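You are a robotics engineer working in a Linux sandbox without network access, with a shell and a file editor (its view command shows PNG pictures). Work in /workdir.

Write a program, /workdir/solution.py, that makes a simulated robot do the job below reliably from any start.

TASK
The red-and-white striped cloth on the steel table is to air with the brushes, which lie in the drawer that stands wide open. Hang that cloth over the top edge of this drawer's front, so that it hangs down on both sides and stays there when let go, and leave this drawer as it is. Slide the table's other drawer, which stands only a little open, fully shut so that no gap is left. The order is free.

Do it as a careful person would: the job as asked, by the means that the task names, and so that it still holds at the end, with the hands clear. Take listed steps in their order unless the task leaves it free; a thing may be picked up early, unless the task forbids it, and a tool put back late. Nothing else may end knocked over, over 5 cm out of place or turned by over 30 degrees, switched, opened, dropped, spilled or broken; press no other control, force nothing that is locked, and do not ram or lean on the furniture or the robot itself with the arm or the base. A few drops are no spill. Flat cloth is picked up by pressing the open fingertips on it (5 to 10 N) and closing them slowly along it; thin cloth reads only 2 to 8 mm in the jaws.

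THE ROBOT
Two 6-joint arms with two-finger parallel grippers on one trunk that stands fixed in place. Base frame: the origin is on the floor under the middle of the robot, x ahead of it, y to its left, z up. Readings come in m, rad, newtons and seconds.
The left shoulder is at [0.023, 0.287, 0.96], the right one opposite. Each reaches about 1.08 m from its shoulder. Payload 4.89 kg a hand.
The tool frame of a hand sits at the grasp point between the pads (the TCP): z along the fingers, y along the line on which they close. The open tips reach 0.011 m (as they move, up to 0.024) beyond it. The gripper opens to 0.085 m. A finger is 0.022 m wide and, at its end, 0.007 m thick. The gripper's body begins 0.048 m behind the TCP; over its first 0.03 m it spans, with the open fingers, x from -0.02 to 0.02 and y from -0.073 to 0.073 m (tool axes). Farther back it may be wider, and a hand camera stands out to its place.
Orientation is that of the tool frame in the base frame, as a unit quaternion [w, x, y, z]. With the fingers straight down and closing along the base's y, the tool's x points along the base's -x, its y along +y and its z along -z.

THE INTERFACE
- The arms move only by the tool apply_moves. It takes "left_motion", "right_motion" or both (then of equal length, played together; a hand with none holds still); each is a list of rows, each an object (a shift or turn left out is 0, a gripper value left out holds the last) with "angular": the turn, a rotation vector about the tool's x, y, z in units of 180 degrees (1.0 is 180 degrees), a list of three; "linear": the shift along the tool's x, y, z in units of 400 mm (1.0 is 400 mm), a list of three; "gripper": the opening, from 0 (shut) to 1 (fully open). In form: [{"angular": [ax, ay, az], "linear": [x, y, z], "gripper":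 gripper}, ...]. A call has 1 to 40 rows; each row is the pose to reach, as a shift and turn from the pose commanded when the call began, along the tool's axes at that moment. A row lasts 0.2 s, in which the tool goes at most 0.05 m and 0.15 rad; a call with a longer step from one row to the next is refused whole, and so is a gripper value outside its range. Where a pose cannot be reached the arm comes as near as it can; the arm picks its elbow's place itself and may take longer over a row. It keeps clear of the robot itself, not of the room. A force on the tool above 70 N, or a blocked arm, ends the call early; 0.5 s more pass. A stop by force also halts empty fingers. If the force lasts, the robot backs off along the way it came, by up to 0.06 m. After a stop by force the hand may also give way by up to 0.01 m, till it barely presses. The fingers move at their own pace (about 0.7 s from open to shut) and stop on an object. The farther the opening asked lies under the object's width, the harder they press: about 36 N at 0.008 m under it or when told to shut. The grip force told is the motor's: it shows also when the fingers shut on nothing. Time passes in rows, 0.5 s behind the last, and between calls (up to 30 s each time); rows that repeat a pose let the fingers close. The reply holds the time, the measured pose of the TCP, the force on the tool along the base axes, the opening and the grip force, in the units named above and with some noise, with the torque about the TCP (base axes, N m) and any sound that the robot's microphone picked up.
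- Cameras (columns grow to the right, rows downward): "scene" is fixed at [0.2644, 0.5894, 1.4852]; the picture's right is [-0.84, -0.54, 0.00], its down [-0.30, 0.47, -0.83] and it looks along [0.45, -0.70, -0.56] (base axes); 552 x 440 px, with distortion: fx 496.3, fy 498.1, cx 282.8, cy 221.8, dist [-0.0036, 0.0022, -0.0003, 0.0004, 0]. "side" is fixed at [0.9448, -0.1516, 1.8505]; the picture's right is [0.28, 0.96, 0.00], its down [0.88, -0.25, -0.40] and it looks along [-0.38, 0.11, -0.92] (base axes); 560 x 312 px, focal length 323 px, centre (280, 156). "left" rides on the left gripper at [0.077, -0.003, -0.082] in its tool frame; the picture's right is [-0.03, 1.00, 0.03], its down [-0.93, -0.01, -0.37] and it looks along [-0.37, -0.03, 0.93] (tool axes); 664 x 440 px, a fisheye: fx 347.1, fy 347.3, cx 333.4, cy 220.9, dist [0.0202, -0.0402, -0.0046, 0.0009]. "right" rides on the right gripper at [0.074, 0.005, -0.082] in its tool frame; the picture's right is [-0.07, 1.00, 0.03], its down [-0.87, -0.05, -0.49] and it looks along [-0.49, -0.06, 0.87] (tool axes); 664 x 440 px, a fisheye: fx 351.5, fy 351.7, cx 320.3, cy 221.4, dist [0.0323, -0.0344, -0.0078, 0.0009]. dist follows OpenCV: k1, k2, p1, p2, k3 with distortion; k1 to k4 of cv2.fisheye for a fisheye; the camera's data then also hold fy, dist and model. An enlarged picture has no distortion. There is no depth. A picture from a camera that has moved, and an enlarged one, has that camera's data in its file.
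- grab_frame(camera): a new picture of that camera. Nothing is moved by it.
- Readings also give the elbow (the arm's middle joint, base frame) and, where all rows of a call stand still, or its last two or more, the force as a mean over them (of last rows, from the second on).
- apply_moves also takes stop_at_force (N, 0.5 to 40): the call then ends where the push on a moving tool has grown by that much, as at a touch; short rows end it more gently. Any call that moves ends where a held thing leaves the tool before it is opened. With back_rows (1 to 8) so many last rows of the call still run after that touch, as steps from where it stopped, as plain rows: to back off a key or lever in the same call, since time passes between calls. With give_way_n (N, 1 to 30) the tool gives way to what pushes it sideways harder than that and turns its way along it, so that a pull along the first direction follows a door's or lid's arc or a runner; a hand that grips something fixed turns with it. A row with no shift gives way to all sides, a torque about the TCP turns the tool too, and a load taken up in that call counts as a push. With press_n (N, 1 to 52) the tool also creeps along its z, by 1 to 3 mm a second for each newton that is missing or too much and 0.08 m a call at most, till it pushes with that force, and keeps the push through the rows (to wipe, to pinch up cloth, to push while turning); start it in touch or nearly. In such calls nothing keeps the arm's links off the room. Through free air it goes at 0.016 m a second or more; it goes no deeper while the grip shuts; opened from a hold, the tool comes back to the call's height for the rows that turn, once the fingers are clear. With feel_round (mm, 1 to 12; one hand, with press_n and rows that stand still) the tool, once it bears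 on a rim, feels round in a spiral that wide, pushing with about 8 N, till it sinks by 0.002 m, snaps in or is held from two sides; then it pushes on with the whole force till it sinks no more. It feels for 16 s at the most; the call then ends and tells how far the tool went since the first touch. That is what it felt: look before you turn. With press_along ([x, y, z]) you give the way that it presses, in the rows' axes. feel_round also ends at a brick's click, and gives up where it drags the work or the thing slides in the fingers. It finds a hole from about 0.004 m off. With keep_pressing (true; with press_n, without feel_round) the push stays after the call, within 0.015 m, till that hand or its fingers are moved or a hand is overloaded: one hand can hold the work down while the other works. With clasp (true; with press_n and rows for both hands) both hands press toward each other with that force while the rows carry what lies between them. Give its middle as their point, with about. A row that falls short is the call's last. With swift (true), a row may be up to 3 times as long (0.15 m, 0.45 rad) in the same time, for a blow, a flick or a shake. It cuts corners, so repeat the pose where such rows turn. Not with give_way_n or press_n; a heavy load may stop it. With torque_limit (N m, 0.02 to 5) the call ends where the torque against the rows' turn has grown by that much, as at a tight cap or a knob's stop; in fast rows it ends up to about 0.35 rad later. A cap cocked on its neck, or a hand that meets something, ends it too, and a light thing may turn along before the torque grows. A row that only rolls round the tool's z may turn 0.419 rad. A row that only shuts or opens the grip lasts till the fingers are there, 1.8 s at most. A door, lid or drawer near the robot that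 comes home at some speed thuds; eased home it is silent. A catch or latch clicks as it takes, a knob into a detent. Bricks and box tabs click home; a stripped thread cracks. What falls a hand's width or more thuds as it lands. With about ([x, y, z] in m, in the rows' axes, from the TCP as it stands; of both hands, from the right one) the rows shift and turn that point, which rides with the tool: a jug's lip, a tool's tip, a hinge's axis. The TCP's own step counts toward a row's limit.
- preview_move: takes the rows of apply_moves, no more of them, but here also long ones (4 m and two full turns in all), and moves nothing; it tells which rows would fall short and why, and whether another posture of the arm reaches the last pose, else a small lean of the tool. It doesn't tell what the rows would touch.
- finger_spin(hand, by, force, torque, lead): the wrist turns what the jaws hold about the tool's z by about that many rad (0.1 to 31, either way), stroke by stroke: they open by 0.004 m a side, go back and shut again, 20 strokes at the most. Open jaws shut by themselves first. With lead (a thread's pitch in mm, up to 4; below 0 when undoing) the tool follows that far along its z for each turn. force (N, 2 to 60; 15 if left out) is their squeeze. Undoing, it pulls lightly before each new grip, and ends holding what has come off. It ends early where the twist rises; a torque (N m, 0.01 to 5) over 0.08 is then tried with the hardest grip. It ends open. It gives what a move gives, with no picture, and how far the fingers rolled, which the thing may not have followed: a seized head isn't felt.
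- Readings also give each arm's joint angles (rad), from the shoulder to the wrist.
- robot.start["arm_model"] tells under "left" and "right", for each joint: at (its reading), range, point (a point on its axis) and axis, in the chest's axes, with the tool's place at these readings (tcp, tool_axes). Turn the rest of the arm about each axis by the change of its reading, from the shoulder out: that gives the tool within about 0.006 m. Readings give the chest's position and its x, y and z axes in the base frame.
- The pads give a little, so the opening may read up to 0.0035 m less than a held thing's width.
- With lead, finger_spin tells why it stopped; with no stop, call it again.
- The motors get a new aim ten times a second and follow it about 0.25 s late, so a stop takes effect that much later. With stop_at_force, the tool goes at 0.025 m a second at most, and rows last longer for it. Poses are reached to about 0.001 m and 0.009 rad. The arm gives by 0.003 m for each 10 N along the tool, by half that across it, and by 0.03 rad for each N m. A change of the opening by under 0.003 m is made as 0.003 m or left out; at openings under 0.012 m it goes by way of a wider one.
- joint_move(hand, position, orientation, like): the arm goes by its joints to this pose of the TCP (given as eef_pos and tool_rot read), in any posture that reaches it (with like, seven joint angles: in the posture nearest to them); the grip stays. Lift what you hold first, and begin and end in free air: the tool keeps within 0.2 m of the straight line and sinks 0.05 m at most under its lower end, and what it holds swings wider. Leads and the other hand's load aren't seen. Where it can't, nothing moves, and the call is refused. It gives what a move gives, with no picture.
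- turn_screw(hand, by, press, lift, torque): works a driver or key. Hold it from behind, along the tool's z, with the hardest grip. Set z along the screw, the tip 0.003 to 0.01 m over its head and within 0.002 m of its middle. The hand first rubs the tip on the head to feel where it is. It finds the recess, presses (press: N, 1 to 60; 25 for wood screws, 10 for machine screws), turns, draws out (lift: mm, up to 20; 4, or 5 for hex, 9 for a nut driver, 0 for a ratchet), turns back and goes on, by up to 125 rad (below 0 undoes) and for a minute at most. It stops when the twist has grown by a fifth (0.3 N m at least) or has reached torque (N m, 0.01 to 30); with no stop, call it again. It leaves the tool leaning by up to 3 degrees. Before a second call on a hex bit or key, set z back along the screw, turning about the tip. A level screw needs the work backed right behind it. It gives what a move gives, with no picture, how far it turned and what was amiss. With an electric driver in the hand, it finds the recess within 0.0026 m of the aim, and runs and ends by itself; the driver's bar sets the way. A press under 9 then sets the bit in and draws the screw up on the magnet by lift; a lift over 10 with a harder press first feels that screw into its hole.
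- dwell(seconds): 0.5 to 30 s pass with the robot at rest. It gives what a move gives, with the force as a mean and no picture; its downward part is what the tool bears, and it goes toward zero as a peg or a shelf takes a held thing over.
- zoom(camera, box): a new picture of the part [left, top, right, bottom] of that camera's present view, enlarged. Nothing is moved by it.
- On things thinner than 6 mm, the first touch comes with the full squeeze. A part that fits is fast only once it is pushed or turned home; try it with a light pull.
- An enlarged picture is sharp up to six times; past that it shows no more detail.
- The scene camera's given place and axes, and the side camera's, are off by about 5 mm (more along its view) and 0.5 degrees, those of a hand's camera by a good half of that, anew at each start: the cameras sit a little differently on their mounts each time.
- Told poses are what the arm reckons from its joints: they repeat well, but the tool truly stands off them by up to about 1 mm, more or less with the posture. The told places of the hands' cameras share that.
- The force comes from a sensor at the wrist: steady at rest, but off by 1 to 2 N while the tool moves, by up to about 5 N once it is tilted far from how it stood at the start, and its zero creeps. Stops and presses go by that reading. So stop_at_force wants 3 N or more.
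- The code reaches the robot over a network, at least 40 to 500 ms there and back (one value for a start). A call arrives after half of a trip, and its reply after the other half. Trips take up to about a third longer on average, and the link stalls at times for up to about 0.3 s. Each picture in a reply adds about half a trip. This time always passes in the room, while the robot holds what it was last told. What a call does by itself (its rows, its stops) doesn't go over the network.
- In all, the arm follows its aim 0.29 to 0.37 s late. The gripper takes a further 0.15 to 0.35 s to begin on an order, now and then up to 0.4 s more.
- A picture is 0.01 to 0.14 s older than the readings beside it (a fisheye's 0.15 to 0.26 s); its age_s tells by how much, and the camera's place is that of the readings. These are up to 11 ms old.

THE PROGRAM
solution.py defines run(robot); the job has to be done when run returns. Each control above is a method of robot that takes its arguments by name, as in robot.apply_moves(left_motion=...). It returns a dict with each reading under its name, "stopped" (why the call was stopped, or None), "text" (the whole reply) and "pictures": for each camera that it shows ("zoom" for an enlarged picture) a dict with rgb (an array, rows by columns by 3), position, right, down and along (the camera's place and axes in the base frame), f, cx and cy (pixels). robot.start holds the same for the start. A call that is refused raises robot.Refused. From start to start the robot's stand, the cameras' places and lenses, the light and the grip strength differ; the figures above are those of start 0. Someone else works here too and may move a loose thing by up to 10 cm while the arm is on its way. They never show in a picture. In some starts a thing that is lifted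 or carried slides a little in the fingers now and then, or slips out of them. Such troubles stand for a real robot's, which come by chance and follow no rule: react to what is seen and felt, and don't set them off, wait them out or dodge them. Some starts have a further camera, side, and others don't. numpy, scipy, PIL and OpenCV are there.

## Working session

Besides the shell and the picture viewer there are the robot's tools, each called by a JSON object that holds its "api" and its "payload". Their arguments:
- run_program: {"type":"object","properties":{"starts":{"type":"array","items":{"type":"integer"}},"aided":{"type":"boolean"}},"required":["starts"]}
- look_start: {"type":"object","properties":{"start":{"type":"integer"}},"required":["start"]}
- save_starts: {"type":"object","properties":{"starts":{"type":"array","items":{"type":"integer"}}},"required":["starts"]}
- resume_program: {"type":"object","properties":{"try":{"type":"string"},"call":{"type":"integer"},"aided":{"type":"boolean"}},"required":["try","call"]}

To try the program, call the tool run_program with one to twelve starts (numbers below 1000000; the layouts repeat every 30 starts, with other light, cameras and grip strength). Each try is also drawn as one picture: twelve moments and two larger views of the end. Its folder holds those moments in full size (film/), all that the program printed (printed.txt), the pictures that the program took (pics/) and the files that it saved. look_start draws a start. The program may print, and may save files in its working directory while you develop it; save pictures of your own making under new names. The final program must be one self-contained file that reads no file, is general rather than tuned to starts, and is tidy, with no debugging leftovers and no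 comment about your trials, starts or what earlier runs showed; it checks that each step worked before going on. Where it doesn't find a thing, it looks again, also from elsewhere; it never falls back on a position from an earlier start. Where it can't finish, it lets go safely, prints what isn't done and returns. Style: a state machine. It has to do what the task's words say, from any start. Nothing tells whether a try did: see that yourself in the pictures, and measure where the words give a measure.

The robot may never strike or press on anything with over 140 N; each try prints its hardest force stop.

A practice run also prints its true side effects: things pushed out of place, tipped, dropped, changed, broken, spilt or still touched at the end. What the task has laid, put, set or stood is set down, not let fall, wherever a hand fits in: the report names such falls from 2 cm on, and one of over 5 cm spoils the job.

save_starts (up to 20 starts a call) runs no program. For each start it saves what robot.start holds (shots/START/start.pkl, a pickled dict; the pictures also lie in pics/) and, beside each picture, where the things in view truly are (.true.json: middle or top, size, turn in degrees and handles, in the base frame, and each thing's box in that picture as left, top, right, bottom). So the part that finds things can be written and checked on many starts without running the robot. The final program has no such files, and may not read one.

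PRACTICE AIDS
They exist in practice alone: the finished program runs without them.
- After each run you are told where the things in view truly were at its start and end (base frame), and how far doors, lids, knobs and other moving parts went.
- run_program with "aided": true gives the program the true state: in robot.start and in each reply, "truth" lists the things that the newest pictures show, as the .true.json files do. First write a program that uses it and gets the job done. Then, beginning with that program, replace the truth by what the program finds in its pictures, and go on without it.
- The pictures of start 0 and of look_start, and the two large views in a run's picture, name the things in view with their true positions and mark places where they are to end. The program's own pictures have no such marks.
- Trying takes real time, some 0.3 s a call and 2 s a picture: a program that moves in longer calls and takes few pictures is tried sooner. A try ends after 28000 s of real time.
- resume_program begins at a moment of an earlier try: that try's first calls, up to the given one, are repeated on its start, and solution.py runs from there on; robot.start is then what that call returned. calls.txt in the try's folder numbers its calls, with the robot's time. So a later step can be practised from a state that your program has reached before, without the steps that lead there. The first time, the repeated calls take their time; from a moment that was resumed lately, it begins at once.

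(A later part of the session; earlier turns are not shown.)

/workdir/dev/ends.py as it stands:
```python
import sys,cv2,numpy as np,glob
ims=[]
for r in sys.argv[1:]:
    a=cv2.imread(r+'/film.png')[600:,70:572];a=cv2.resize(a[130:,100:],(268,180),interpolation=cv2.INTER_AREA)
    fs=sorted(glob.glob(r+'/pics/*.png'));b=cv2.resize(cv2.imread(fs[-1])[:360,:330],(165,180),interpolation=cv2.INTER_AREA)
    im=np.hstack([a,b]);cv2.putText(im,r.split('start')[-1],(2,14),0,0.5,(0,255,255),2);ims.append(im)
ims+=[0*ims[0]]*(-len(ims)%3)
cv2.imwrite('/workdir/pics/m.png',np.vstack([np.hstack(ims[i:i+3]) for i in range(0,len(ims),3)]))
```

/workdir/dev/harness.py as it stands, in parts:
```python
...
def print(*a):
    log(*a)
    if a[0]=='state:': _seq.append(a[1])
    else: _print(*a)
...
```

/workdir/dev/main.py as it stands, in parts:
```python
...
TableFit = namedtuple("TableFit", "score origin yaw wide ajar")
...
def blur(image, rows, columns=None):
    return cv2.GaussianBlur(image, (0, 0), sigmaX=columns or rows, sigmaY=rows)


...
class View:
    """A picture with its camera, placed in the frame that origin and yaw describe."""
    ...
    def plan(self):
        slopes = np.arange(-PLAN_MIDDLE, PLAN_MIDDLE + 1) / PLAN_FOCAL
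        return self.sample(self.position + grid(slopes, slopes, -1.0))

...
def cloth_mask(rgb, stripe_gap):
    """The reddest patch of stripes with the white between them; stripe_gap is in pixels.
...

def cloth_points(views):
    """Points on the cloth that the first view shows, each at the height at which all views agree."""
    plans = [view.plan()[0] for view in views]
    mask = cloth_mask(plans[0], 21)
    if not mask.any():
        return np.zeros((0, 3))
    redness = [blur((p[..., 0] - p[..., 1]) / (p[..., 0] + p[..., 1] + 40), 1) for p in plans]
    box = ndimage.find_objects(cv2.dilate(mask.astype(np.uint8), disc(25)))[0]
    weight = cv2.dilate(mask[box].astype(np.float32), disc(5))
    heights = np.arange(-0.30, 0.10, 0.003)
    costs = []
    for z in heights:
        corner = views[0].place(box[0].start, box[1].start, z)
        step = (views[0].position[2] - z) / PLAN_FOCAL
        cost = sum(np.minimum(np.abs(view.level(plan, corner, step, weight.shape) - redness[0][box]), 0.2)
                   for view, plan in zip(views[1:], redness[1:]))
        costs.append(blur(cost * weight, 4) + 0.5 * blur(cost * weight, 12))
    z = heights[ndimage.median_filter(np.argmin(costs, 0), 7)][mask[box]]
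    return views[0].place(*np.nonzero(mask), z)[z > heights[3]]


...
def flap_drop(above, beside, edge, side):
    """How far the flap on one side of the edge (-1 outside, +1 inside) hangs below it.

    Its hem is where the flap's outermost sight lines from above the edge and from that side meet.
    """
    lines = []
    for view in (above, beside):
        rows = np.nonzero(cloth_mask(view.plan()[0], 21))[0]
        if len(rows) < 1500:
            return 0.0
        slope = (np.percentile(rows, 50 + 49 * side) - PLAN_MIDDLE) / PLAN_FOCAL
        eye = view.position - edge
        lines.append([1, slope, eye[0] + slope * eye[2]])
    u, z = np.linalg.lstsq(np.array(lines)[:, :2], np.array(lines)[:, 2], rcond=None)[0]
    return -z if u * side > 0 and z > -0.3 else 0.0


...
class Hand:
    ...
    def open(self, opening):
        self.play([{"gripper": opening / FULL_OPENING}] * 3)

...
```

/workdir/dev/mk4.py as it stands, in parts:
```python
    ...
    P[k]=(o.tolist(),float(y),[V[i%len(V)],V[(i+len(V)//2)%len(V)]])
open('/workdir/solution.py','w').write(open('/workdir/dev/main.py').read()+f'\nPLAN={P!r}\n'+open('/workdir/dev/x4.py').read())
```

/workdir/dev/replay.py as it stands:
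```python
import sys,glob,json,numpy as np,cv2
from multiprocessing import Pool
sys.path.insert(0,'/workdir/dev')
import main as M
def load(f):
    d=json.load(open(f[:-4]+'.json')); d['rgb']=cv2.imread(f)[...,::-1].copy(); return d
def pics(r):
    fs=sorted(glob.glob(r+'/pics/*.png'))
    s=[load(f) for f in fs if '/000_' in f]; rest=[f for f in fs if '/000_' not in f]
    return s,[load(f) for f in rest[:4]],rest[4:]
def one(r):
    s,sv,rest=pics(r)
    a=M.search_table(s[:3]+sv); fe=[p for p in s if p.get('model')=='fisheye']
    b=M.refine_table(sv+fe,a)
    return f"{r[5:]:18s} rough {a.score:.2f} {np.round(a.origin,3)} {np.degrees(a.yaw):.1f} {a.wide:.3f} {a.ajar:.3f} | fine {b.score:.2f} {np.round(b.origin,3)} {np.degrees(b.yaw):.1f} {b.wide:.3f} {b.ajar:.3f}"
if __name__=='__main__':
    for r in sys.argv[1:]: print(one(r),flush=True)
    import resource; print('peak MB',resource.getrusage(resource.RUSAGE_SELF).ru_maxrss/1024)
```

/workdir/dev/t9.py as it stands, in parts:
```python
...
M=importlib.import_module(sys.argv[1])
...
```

View /workdir/pics/m.png

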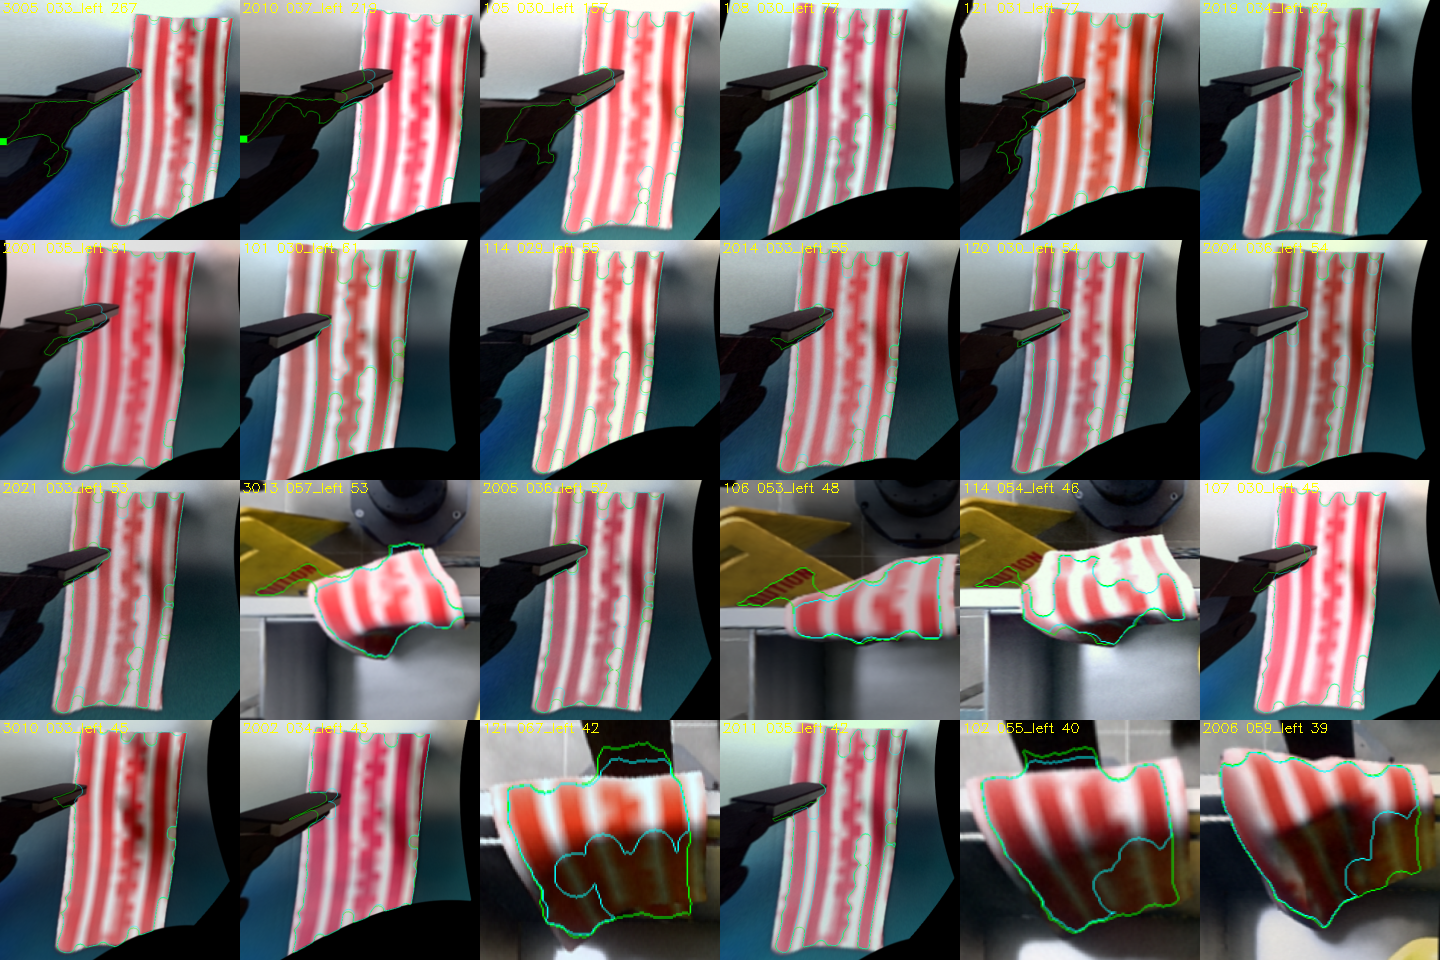

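```bash
cd /workdir && cp dev/main_v5.py dev/main.py && python - <<'EOF'
s=open('dev/main.py').read()
s=s.replace('''def cloth_points(views):''','''def into_shade(mask, rgb):
    """The cloth's mask with its stripes followed into the shade, where they turn dark or brown."""
    red, green, blue = np.moveaxis(blur(rgb, 1), -1, 0)
    dull_red = (red - green > 0.2 * (red + 30)) & (green - blue < red - green) & (red > blue)
    return ndimage.binary_propagation(mask, mask=ndimage.binary_opening(dull_red))


def cloth_points(views):''')
old='''        rows = np.nonzero(cloth_mask(view.plan()[0], 21))[0]
'''
new='''        rgb = view.plan()[0]
        mask = cloth_mask(rgb, 21)
        rows = np.nonzero(into_shade(mask, rgb) if view is beside and side > 0 else mask)[0]
'''
assert old in s
open('dev/main.py','w').write(s.replace(old,new))
EOF
python dev/t9.py main; cat > dev/t12.py <<'EOF'
import sys,glob,pickle,numpy as np,cv2
sys.path.insert(0,'/workdir/dev')
import main as M, main_v5 as O
from replay import load
hang=[]
for f in sorted(glob.glob('/workdir/dev/cache/*.pkl')):
    T,c,fs,n=pickle.load(open(f,'rb'));T=M.TableFit(*T)
    name=f.split('start')[-1][:-4]
    edge=np.array([0.029-T.wide,-0.085,M.FRONT_TOP_Z])
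    o,ab,i=(M.View(load(x),T.origin,T.yaw) for x in fs[-3:])
    hang.append('%s:%d/%d(%d)'%(name,1000*M.flap_drop(ab,o,edge,-1),1000*M.flap_drop(ab,i,edge,1),1000*O.flap_drop(ab,i,edge,1)))
print(' '.join(hang))
EOF
python dev/t12.py
```

```text
100:117 101:72 102:109 103:90 104:101 105:96 106:111 107:70 108:84 109:88 110:70 111:105 112:115 113:49 114:83 115:86 116:103 117:77 118:24 118:75 119:97 120:97 121:0 121:83 122:116 123:78 125:84 2000:85 2001:66 2002:112 2003:106 2004:99 2005:106 2006:86 2007:108 2008:104 2009:111 2010:76 2011:93 2012:110 2013:79 2014:80 2015:81 2016:84 2017:99 2018:46 2019:93 2020:79 2021:69 2022:122 3000:121 3001:104 3002:105 3003:109 3004:113 3005:111 3006:117 3007:119 3008:123 3009:131 3010:120 3011:84 3012:124 3013:71 3014:114 3015:110 3015:112 3016:116 3017:113 3018:109 3018:113 3018:110 3019:112 3020:106 3021:118 3022:115 3023:120
100:77/103(90) 101:83/77(77) 102:80/103(100) 103:89/97(95) 104:62/114(112) 105:121/93(90) 106:80/119(119) 107:101/91(91) 108:89/97(93) 109:88/91(88) 110:83/83(81) 111:89/113(111) 112:83/134(128) 113:67/84(79) 114:113/83(81) 115:99/105(103) 116:81/123(118) 117:75/79(77) 118:86/67(65) 119:82/96(96) 120:55/85(85) 121:126/76(76) 122:73/130(110) 123:49/100(97) 125:74/94(94) 2000:107/114(99) 2001:90/81(79) 2002:76/141(123) 2003:61/107(105) 2004:85/121(116) 2005:78/110(105) 2006:93/93(93) 2007:93/96(94) 2008:83/122(119) 2009:80/115(112) 2010:75/109(106) 2011:94/95(93) 2012:75/110(107) 2013:83/107(107) 2014:68/76(73) 2015:100/83(81) 2016:66/115(115) 2017:99/103(100) 2018:0/0(0) 2019:85/86(84) 2020:83/92(89) 2021:97/102(97) 2022:77/117(112) 3000:88/112(112) 3001:86/131(119) 3002:81/146(124) 3003:63/121(113) 3004:79/111(109) 3005:83/123(109) 3006:82/122(120) 3007:78/122(122) 3008:82/124(122) 3009:90/132(123) 3010:83/124(115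) 3011:87/118(110) 3012:85/121(121) 3013:50/80(75) 3014:81/113(103) 3015:80/116(113) 3016:84/102(99) 3017:80/119(116) 3018:111/44(44) 3019:77/112(112) 3020:77/117(111) 3021:78/117(114) 3022:100/120(114) 3023:71/124(124)
```

```bash
cd /workdir && cp dev/main.py solution.py && cp dev/main.py dev/main_v6.py && diff dev/main_v5.py solution.py; awk 'length>120' solution.py; python -m pyflakes solution.py 2>&1 | head
```

```text
254a255,261
> def into_shade(mask, rgb):
>     """The cloth's mask with its stripes followed into the shade, where they turn dark or brown."""
>     red, green, blue = np.moveaxis(blur(rgb, 1), -1, 0)
>     dull_red = (red - green > 0.2 * (red + 30)) & (green - blue < red - green) & (red > blue)
>     return ndimage.binary_propagation(mask, mask=ndimage.binary_opening(dull_red))
> 
> 
347c354,356
<         rows = np.nonzero(cloth_mask(view.plan()[0], 21))[0]
---
>         rgb = view.plan()[0]
>         mask = cloth_mask(rgb, 21)
>         rows = np.nonzero(into_shade(mask, rgb) if view is beside and side > 0 else mask)[0]
python3.13: No module named pyflakes
```

{"api": "run_program", "payload": {"starts": [2018,3015,3018,3024,3025,3026,3027,3028,3029,4020,4021,4022]}}

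```text
start 2018: the program ran to its end; ended at 111 s after 47 calls; force stops 0; side effects: none; picture: runs/033_start2018/film.png
truly, at the start (base frame, m): towel drawer middle [0.838, -0.23, 0.758], slid to 0.1 (shut 0.0, open 0.336); glass cloth middle [0.884, 0.281, 0.906], its own corners [[0.749, 0.343, 0.906], [0.751, 0.337, 0.907], [1.011, 0.34, 0.907], [1.012, 0.343, 0.906]], 56% lying open; brush drawer middle [0.556, 0.243, 0.758], slid to 0.33 (shut 0.0, open 0.336); scrubbing brush middle [0.509, 0.296, 0.758], turned -67.0 degrees; bottle brush middle [0.675, 0.254, 0.748], turned -93.0 degrees; tea towel middle [0.951, -0.239, 0.905], its own corners [[0.764, -0.103, 0.906], [0.813, -0.405, 0.906], [1.119, -0.366, 0.906], [1.07, -0.065, 0.906]], 100% lying open
truly, at the end (base frame, m): towel drawer middle [0.938, -0.219, 0.758], slid to -0.0 (shut 0.0, open 0.336); glass cloth middle [0.415, 0.163, 0.8], its own corners [[0.352, 0.221, 0.759], [0.35, 0.22, 0.765], [0.437, 0.221, 0.729], [0.435, 0.223, 0.727]], 20% lying open; brush drawer middle [0.556, 0.243, 0.758], slid to 0.33 (shut 0.0, open 0.336); scrubbing brush middle [0.509, 0.296, 0.758], turned -67.0 degrees; bottle brush middle [0.675, 0.254, 0.748], turned -93.0 degrees; tea towel middle [0.951, -0.239, 0.905], its own corners [[0.764, -0.103, 0.906], [0.813, -0.405, 0.906], [1.119, -0.366, 0.906], [1.07, -0.065, 0.906]], 100% lying open
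truly, parts that move: towel drawer slides from 0 (shut) to 336 (open) mm: 100 at the start, -0 to 100 on the way, -0 at the end; brush drawer slides from 0 (shut) to 336 (open) mm: 330 at the start, 330 to 330 on the way, 330 at the end
state: find_table
state: survey
state: shut_drawer
state: find_cloth
state: approach
state: pinch
state: lift
state: drape
state: release
state: check_hang
state: withdraw
done

start 3015: the program ran to its end; ended at 123 s after 46 calls; force stops 0; side effects: none; picture: runs/033_start3015/film.png
truly, at the start (base frame, m): towel drawer middle [0.908, -0.291, 0.748], slid to 0.1 (shut 0.0, open 0.336); glass cloth middle [0.966, 0.219, 0.896], its own corners [[0.833, 0.284, 0.896], [0.834, 0.278, 0.897], [1.094, 0.275, 0.897], [1.095, 0.278, 0.896]], 56% lying open; brush drawer middle [0.674, 0.192, 0.748], slid to 0.2934 (shut 0.0, open 0.336); scrubbing brush middle [0.636, 0.252, 0.748], turned -85.0 degrees
truly, at the end (base frame, m): towel drawer middle [1.008, -0.282, 0.748], slid to 0.0 (shut 0.0, open 0.336); glass cloth middle [0.531, 0.117, 0.79], its own corners [[0.469, 0.176, 0.75], [0.467, 0.175, 0.755], [0.553, 0.175, 0.719], [0.551, 0.176, 0.717]], 20% lying open; brush drawer middle [0.674, 0.192, 0.748], slid to 0.2934 (shut 0.0, open 0.336); scrubbing brush middle [0.636, 0.252, 0.748], turned -85.0 degrees; bottle brush middle [0.801, 0.202, 0.738], turned -85.0 degrees; tea towel middle [1.021, -0.303, 0.895], its own corners [[0.837, -0.162, 0.896], [0.879, -0.465, 0.896], [1.185, -0.434, 0.896], [1.143, -0.132, 0.896]], 100% lying open; glass cloth middle [0.957, 0.449, 0.896], its own corners [[0.816, 0.495, 0.896], [0.817, 0.489, 0.897], [1.075, 0.522, 0.897], [1.076, 0.525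, 0.896]], 56% lying open
truly, parts that move: towel drawer slides from 0 (shut) to 336 (open) mm: 100 at the start, -0 to 100 on the way, 0 at the end; brush drawer slides from 0 (shut) to 336 (open) mm: 293.4 at the start, 293.4 to 293.4 on the way, 293.4 at the end
state: find_table
state: survey
state: shut_drawer
state: find_cloth
state: approach
state: pinch
state: lift
state: drape
state: release
state: check_hang
state: withdraw
done

start 3018: the program ran to its end; ended at 100 s after 47 calls; force stops 0; side effects: none; picture: runs/033_start3018/film.png
truly, at the start (base frame, m): towel drawer middle [0.831, -0.278, 0.755], slid to 0.1 (shut 0.0, open 0.336); glass cloth middle [0.898, 0.23, 0.904], its own corners [[0.766, 0.298, 0.903], [0.767, 0.291, 0.905], [1.027, 0.284, 0.905], [1.028, 0.287, 0.903]], 56% lying open; brush drawer middle [0.587, 0.207, 0.755], slid to 0.3109 (shut 0.0, open 0.336); scrubbing brush middle [0.551, 0.268, 0.755], turned -86.0 degrees; bottle brush middle [0.715, 0.215, 0.746], turned -86.0 degrees
truly, at the end (base frame, m): towel drawer middle [0.93, -0.272, 0.755], slid to 0.0 (shut 0.0, open 0.336); glass cloth middle [0.443, 0.137, 0.798], its own corners [[0.383, 0.198, 0.757], [0.381, 0.197, 0.762], [0.466, 0.194, 0.727], [0.464, 0.196, 0.725]], 21% lying open; brush drawer middle [0.587, 0.207, 0.755], slid to 0.3109 (shut 0.0, open 0.336); scrubbing brush middle [0.551, 0.268, 0.755], turned -86.0 degrees; bottle brush middle [0.715, 0.215, 0.746], turned -86.0 degrees; tea towel middle [0.943, -0.293, 0.903], its own corners [[0.762, -0.149, 0.903], [0.798, -0.452, 0.903], [1.105, -0.426, 0.903], [1.069, -0.123, 0.903]], 100% lying open
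truly, parts that move: towel drawer slides from 0 (shut) to 336 (open) mm: 100 at the start, -0 to 100 on the way, 0 at the end; brush drawer slides from 0 (shut) to 336 (open) mm: 310.9 at the start, 310.9 to 310.9 on the way, 310.9 at the end
state: find_table
state: survey
state: shut_drawer
state: find_cloth
state: approach
state: pinch
state: lift
state: drape
state: release
state: check_hang
state: withdraw
done

start 3024: the program ran to its end; ended at 108 s after 46 calls; force stops 0; side effects: none; picture: runs/033_start3024/film.png
truly, at the start (base frame, m): towel drawer middle [0.848, -0.359, 0.753], slid to 0.1 (shut 0.0, open 0.336); glass cloth middle [0.99, 0.134, 0.902], its own corners [[0.87, 0.22, 0.901], [0.87, 0.214, 0.903], [1.125, 0.168, 0.903], [1.127, 0.17, 0.901]], 56% lying open; scrubbing brush middle [0.662, 0.222, 0.753], turned -95.0 degrees; brush drawer middle [0.688, 0.156, 0.753], slid to 0.3021 (shut 0.0, open 0.336)
truly, at the end (base frame, m): towel drawer middle [0.948, -0.367, 0.753], slid to -0.0 (shut 0.0, open 0.336); glass cloth middle [0.535, 0.106, 0.796], its own corners [[0.483, 0.176, 0.755], [0.482, 0.174, 0.76], [0.566, 0.159, 0.725], [0.565, 0.161, 0.723]], 20% lying open; brush drawer middle [0.688, 0.156, 0.753], slid to 0.3021 (shut 0.0, open 0.336); scrubbing brush middle [0.662, 0.222, 0.753], turned -95.0 degrees; bottle brush middle [0.816, 0.146, 0.743], turned -95.0 degrees; tea towel middle [0.957, -0.39, 0.901], its own corners [[0.8, -0.221, 0.901], [0.791, -0.526, 0.901], [1.098, -0.546, 0.901], [1.107, -0.241, 0.901]], 100% lying open; glass cloth middle [1.019, 0.362, 0.902], its own corners [[0.888, 0.431, 0.901], [0.888, 0.425, 0.903], [1.148, 0.415, 0.903], [1.15, 0.418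, 0.901]], 56% lying open
truly, parts that move: towel drawer slides from 0 (shut) to 336 (open) mm: 100 at the start, -0 to 100 on the way, -0 at the end; brush drawer slides from 0 (shut) to 336 (open) mm: 302.1 at the start, 302.1 to 302.1 on the way, 302.1 at the end
state: find_table
state: survey
state: shut_drawer
state: find_cloth
state: approach
state: pinch
state: lift
state: drape
state: release
state: check_hang
state: withdraw
done

start 3025: the program ran to its end; ended at 106 s after 47 calls; force stops 0; side effects: none; picture: runs/033_start3025/film.png
truly, at the start (base frame, m): towel drawer middle [0.912, -0.297, 0.753], slid to 0.1 (shut 0.0, open 0.336); glass cloth middle [0.971, 0.213, 0.902], its own corners [[0.838, 0.278, 0.901], [0.839, 0.272, 0.903], [1.099, 0.269, 0.903], [1.1, 0.272, 0.901]], 56% lying open; brush drawer middle [0.642, 0.183, 0.753], slid to 0.33 (shut 0.0, open 0.336); scrubbing brush middle [0.6, 0.238, 0.753], turned -68.0 degrees
truly, at the end (base frame, m): towel drawer middle [1.012, -0.288, 0.753], slid to -0.0 (shut 0.0, open 0.336); glass cloth middle [0.498, 0.109, 0.796], its own corners [[0.437, 0.17, 0.755], [0.435, 0.169, 0.76], [0.521, 0.166, 0.724], [0.52, 0.168, 0.723]], 19% lying open; brush drawer middle [0.642, 0.183, 0.753], slid to 0.33 (shut 0.0, open 0.336); scrubbing brush middle [0.6, 0.238, 0.753], turned -68.0 degrees; bottle brush middle [0.774, 0.197, 0.743], turned -86.0 degrees; tea towel middle [1.024, -0.309, 0.901], its own corners [[0.841, -0.168, 0.901], [0.883, -0.471, 0.901], [1.189, -0.44, 0.901], [1.147, -0.138, 0.901]], 100% lying open
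truly, parts that move: towel drawer slides from 0 (shut) to 336 (open) mm: 100 at the start, -0 to 100 on the way, -0 at the end; brush drawer slides from 0 (shut) to 336 (open) mm: 330 at the start, 330 to 330 on the way, 330 at the end
state: find_table
state: survey
state: shut_drawer
state: find_cloth
state: approach
state: pinch
state: lift
state: drape
state: release
state: check_hang
state: withdraw
done

start 3026: the program ran to its end; ended at 105 s after 47 calls; force stops 0; side effects: none; picture: runs/033_start3026/film.png
truly, at the start (base frame, m): towel drawer middle [0.839, -0.42, 0.749], slid to 0.1 (shut 0.0, open 0.336); glass cloth middle [0.989, 0.07, 0.897], its own corners [[0.87, 0.159, 0.896], [0.869, 0.152, 0.898], [1.125, 0.102, 0.898], [1.127, 0.105, 0.896]], 56% lying open; scrubbing brush middle [0.639, 0.165, 0.749], turned -141.0 degrees; brush drawer middle [0.66, 0.1, 0.749], slid to 0.33 (shut 0.0, open 0.336); bottle brush middle [0.784, 0.09, 0.739], turned -92.0 degrees; tea towel middle [0.948, -0.453, 0.896], its own corners [[0.793, -0.281, 0.896], [0.779, -0.586, 0.896], [1.086, -0.611, 0.896], [1.099, -0.307, 0.896]], 100% lying open
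truly, at the end (base frame, m): towel drawer middle [0.939, -0.43, 0.749], slid to -0.0 (shut 0.0, open 0.336); glass cloth middle [0.506, 0.053, 0.791], its own corners [[0.455, 0.124, 0.751], [0.454, 0.122, 0.756], [0.536, 0.105, 0.719], [0.534, 0.107, 0.718]], 20% lying open; brush drawer middle [0.66, 0.1, 0.749], slid to 0.33 (shut 0.0, open 0.336); scrubbing brush middle [0.639, 0.165, 0.749], turned -141.0 degrees; bottle brush middle [0.784, 0.09, 0.739], turned -92.0 degrees; tea towel middle [0.948, -0.453, 0.896], its own corners [[0.793, -0.281, 0.896], [0.779, -0.586, 0.896], [1.086, -0.611, 0.896], [1.099, -0.307, 0.896]], 100% lying open
truly, parts that move: towel drawer slides from 0 (shut) to 336 (open) mm: 100 at the start, -0 to 100 on the way, -0 at the end; brush drawer slides from 0 (shut) to 336 (open) mm: 330 at the start, 330 to 330 on the way, 330 at the end
state: find_table
state: survey
state: shut_drawer
state: find_cloth
state: approach
state: pinch
state: lift
state: drape
state: release
state: check_hang
state: withdraw
done

start 3027: the program ran to its end; ended at 121 s after 47 calls; force stops 0; side effects: none; picture: runs/033_start3027/film.png
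truly, at the start (base frame, m): towel drawer middle [0.863, -0.349, 0.751], slid to 0.1 (shut 0.0, open 0.336); glass cloth middle [0.991, 0.148, 0.9], its own corners [[0.868, 0.231, 0.899], [0.868, 0.225, 0.901], [1.125, 0.186, 0.901], [1.127, 0.188, 0.899]], 56% lying open; tea towel middle [0.972, -0.376, 0.899], its own corners [[0.81, -0.212, 0.899], [0.81, -0.517, 0.899], [1.117, -0.529, 0.899], [1.118, -0.224, 0.899]], 100% lying open
truly, at the end (base frame, m): towel drawer middle [0.963, -0.354, 0.751], slid to -0.0 (shut 0.0, open 0.336); glass cloth middle [0.553, 0.111, 0.794], its own corners [[0.499, 0.179, 0.753], [0.497, 0.179, 0.759], [0.582, 0.163, 0.721], [0.58, 0.166, 0.721]], 20% lying open; brush drawer middle [0.705, 0.161, 0.751], slid to 0.2859 (shut 0.0, open 0.336); scrubbing brush middle [0.676, 0.226, 0.751], turned -93.0 degrees; bottle brush middle [0.832, 0.154, 0.741], turned -93.0 degrees; tea towel middle [0.972, -0.376, 0.899], its own corners [[0.81, -0.212, 0.899], [0.81, -0.517, 0.899], [1.117, -0.529, 0.899], [1.118, -0.224, 0.899]], 100% lying open; glass cloth middle [1.013, 0.377, 0.9], its own corners [[0.88, 0.442, 0.899], [0.881, 0.436, 0.901], [1.141, 0.433, 0.901], [1.142, 0.436, 0.899]], 56% lying open
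truly, parts that move: towel drawer slides from 0 (shut) to 336 (open) mm: 100 at the start, -0 to 100 on the way, -0 at the end; brush drawer slides from 0 (shut) to 336 (open) mm: 285.9 at the start, 285.9 to 285.9 on the way, 285.9 at the end
state: find_table
state: survey
state: shut_drawer
state: find_cloth
state: approach
state: pinch
state: lift
state: drape
state: release
state: check_hang
state: withdraw
done

start 3028: the program ran to its end; ended at 119 s after 46 calls; force stops 0; side effects: none; picture: runs/033_start3028/film.png
truly, at the start (base frame, m): towel drawer middle [1.03, -0.086, 0.762], slid to 0.1 (shut 0.0, open 0.336); glass cloth middle [0.765, 0.353, 0.911], its own corners [[0.62, 0.323, 0.91], [0.624, 0.318, 0.912], [0.832, 0.475, 0.912], [0.831, 0.478, 0.91]], 56% lying open; glass cloth middle [0.617, 0.529, 0.911], its own corners [[0.477, 0.479, 0.91], [0.482, 0.475, 0.912], [0.666, 0.659, 0.912], [0.665, 0.662, 0.91]], 56% lying open; bottle brush middle [0.617, 0.214, 0.753], turned -48.0 degrees; brush drawer middle [0.523, 0.127, 0.762], slid to 0.33 (shut 0.0, open 0.336); scrubbing brush middle [0.47, 0.157, 0.762], turned -97.0 degrees
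truly, at the end (base frame, m): towel drawer middle [1.104, -0.019, 0.762], slid to 0.0 (shut 0.0, open 0.336); glass cloth middle [0.453, -0.016, 0.805], its own corners [[0.369, -0.006, 0.764], [0.369, -0.009, 0.768], [0.433, 0.043, 0.736], [0.431, 0.042, 0.732]], 19% lying open; brush drawer middle [0.523, 0.127, 0.762], slid to 0.33 (shut 0.0, open 0.336); scrubbing brush middle [0.47, 0.157, 0.762], turned -97.0 degrees; bottle brush middle [0.617, 0.214, 0.753], turned -48.0 degrees; tea towel middle [1.127, -0.027, 0.91], its own corners [[0.895, -0.028, 0.91], [1.113, -0.242, 0.91], [1.337, -0.03, 0.91], [1.119, 0.183, 0.91]], 100% lying open
truly, parts that move: towel drawer slides from 0 (shut) to 336 (open) mm: 100 at the start, -0 to 100 on the way, 0 at the end; brush drawer slides from 0 (shut) to 336 (open) mm: 330 at the start, 330 to 330 on the way, 330 at the end
state: find_table
state: survey
state: shut_drawer
state: find_cloth
state: approach
state: pinch
state: lift
state: drape
state: release
state: check_hang
state: withdraw
done

start 3029: the program ran to its end; ended at 105 s after 46 calls; force stops 0; side effects: none; picture: runs/033_start3029/film.png
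truly, at the start (base frame, m): towel drawer middle [0.818, -0.328, 0.743], slid to 0.1 (shut 0.0, open 0.336); glass cloth middle [0.934, 0.171, 0.892], its own corners [[0.809, 0.251, 0.891], [0.809, 0.245, 0.893], [1.067, 0.213, 0.893], [1.069, 0.215, 0.891]], 56% lying open; brush drawer middle [0.613, 0.178, 0.743], slid to 0.3205 (shut 0.0, open 0.336); scrubbing brush middle [0.583, 0.243, 0.743], turned -92.0 degrees
truly, at the end (base frame, m): towel drawer middle [0.918, -0.331, 0.743], slid to -0.0 (shut 0.0, open 0.336); glass cloth middle [0.463, 0.12, 0.786], its own corners [[0.408, 0.185, 0.745], [0.406, 0.183, 0.75], [0.489, 0.176, 0.717], [0.488, 0.176, 0.713]], 21% lying open; brush drawer middle [0.613, 0.178, 0.743], slid to 0.3205 (shut 0.0, open 0.336); bottle brush middle [0.741, 0.175, 0.734], turned -92.0 degrees; scrubbing brush middle [0.583, 0.243, 0.743], turned -92.0 degrees; tea towel middle [0.928, -0.353, 0.891], its own corners [[0.762, -0.193, 0.891], [0.769, -0.498, 0.891], [1.077, -0.502, 0.891], [1.07, -0.197, 0.891]], 100% lying open
truly, parts that move: towel drawer slides from 0 (shut) to 336 (open) mm: 100 at the start, -0 to 100 on the way, -0 at the end; brush drawer slides from 0 (shut) to 336 (open) mm: 320.5 at the start, 320.5 to 320.5 on the way, 320.5 at the end
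state: find_table
state: survey
state: shut_drawer
state: find_cloth
state: approach
state: pinch
state: lift
state: drape
state: release
state: check_hang
state: withdraw
done

start 4020: the program ran to its end; ended at 106 s after 46 calls; force stops 0; side effects: none; picture: runs/033_start4020/film.png
truly, at the start (base frame, m): towel drawer middle [0.874, -0.381, 0.753], slid to 0.1 (shut 0.0, open 0.336); glass cloth middle [0.982, 0.12, 0.902], its own corners [[0.856, 0.198, 0.901], [0.856, 0.192, 0.903], [1.114, 0.164, 0.903], [1.116, 0.166, 0.901]], 56% lying open; brush drawer middle [0.665, 0.123, 0.753], slid to 0.316 (shut 0.0, open 0.336); scrubbing brush middle [0.634, 0.186, 0.753], turned -91.0 degrees
truly, at the end (base frame, m): towel drawer middle [0.974, -0.382, 0.753], slid to -0.0 (shut 0.0, open 0.336); glass cloth middle [0.516, 0.057, 0.796], its own corners [[0.459, 0.122, 0.756], [0.457, 0.121, 0.761], [0.543, 0.111, 0.724], [0.541, 0.114, 0.723]], 18% lying open; brush drawer middle [0.665, 0.123, 0.753], slid to 0.316 (shut 0.0, open 0.336); scrubbing brush middle [0.634, 0.186, 0.753], turned -91.0 degrees; bottle brush middle [0.793, 0.121, 0.744], turned -91.0 degrees; tea towel middle [0.984, -0.404, 0.901], its own corners [[0.816, -0.246, 0.901], [0.827, -0.551, 0.901], [1.135, -0.551, 0.901], [1.123, -0.246, 0.901]], 100% lying open
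truly, parts that move: towel drawer slides from 0 (shut) to 336 (open) mm: 100 at the start, -0 to 100 on the way, -0 at the end; brush drawer slides from 0 (shut) to 336 (open) mm: 316 at the start, 316 to 316 on the way, 316 at the end
state: find_table
state: survey
state: shut_drawer
state: find_cloth
state: approach
state: pinch
state: lift
state: drape
state: release
state: check_hang
state: withdraw
done

start 4021: the program ran to its end; ended at 98 s after 46 calls; force stops 0; side effects: none; picture: runs/033_start4021/film.png
truly, at the start (base frame, m): towel drawer middle [0.912, -0.273, 0.745], slid to 0.1 (shut 0.0, open 0.336); glass cloth middle [0.968, 0.237, 0.894], its own corners [[0.835, 0.302, 0.893], [0.836, 0.295, 0.895], [1.096, 0.294, 0.895], [1.097, 0.296, 0.893]], 56% lying open; scrubbing brush middle [0.628, 0.268, 0.745], turned -85.0 degrees; brush drawer middle [0.665, 0.208, 0.745], slid to 0.3041 (shut 0.0, open 0.336); glass cloth middle [0.958, 0.467, 0.894], its own corners [[0.817, 0.512, 0.893], [0.819, 0.507, 0.895], [1.076, 0.541, 0.895], [1.077, 0.544, 0.893]], 56% lying open; bottle brush middle [0.792, 0.219, 0.735], turned -85.0 degrees
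truly, at the end (base frame, m): towel drawer middle [1.011, -0.264, 0.745], slid to 0.0 (shut 0.0, open 0.336); glass cloth middle [0.522, 0.131, 0.788], its own corners [[0.461, 0.191, 0.747], [0.458, 0.19, 0.753], [0.543, 0.187, 0.715], [0.541, 0.19, 0.714]], 20% lying open; brush drawer middle [0.665, 0.208, 0.745], slid to 0.3041 (shut 0.0, open 0.336); scrubbing brush middle [0.628, 0.268, 0.745], turned -85.0 degrees; bottle brush middle [0.792, 0.219, 0.735], turned -85.0 degrees; tea towel middle [1.024, -0.285, 0.893], its own corners [[0.84, -0.145, 0.893], [0.883, -0.447, 0.893], [1.189, -0.415, 0.893], [1.147, -0.113, 0.893]], 100% lying open
truly, parts that move: towel drawer slides from 0 (shut) to 336 (open) mm: 100 at the start, -0 to 100 on the way, 0 at the end; brush drawer slides from 0 (shut) to 336 (open) mm: 304.1 at the start, 304.1 to 304.1 on the way, 304.1 at the end
state: find_table
state: survey
state: shut_drawer
state: find_cloth
state: approach
state: pinch
state: lift
state: drape
state: release
state: check_hang
state: withdraw
done

start 4022: the program ran to its end; ended at 115 s after 47 calls; force stops 0; side effects: none; picture: runs/033_start4022/film.png
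truly, at the start (base frame, m): towel drawer middle [0.854, -0.35, 0.751], slid to 0.1 (shut 0.0, open 0.336); glass cloth middle [0.993, 0.144, 0.9], its own corners [[0.871, 0.229, 0.899], [0.871, 0.223, 0.901], [1.127, 0.179, 0.901], [1.129, 0.182, 0.899]], 56% lying open; brush drawer middle [0.675, 0.165, 0.751], slid to 0.3176 (shut 0.0, open 0.336); scrubbing brush middle [0.648, 0.231, 0.751], turned -94.0 degrees; bottle brush middle [0.802, 0.156, 0.742], turned -94.0 degrees; tea towel middle [0.963, -0.38, 0.899], its own corners [[0.804, -0.212, 0.899], [0.797, -0.517, 0.899], [1.104, -0.535, 0.899], [1.111, -0.23, 0.899]], 100% lying open
truly, at the end (base frame, m): towel drawer middle [0.953, -0.357, 0.751], slid to -0.0 (shut 0.0, open 0.336); glass cloth middle [0.522, 0.117, 0.794], its own corners [[0.472, 0.186, 0.753], [0.469, 0.185, 0.758], [0.552, 0.171, 0.723], [0.55, 0.172, 0.721]], 20% lying open; brush drawer middle [0.675, 0.165, 0.751], slid to 0.3176 (shut 0.0, open 0.336); scrubbing brush middle [0.648, 0.231, 0.751], turned -94.0 degrees; bottle brush middle [0.802, 0.156, 0.742], turned -94.0 degrees; tea towel middle [0.963, -0.38, 0.899], its own corners [[0.804, -0.212, 0.899], [0.797, -0.517, 0.899], [1.104, -0.535, 0.899], [1.111, -0.23, 0.899]], 100% lying open
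truly, parts that move: towel drawer slides from 0 (shut) to 336 (open) mm: 100 at the start, -0 to 100 on the way, -0 at the end; brush drawer slides from 0 (shut) to 336 (open) mm: 317.6 at the start, 317.6 to 317.6 on the way, 317.6 at the end
state: find_table
state: survey
state: shut_drawer
state: find_cloth
state: approach
state: pinch
state: lift
state: drape
state: release
state: check_hang
state: withdraw
done
```

```bash
cd /workdir && python dev/ends.py runs/033_*
```

```text
(no output)
```

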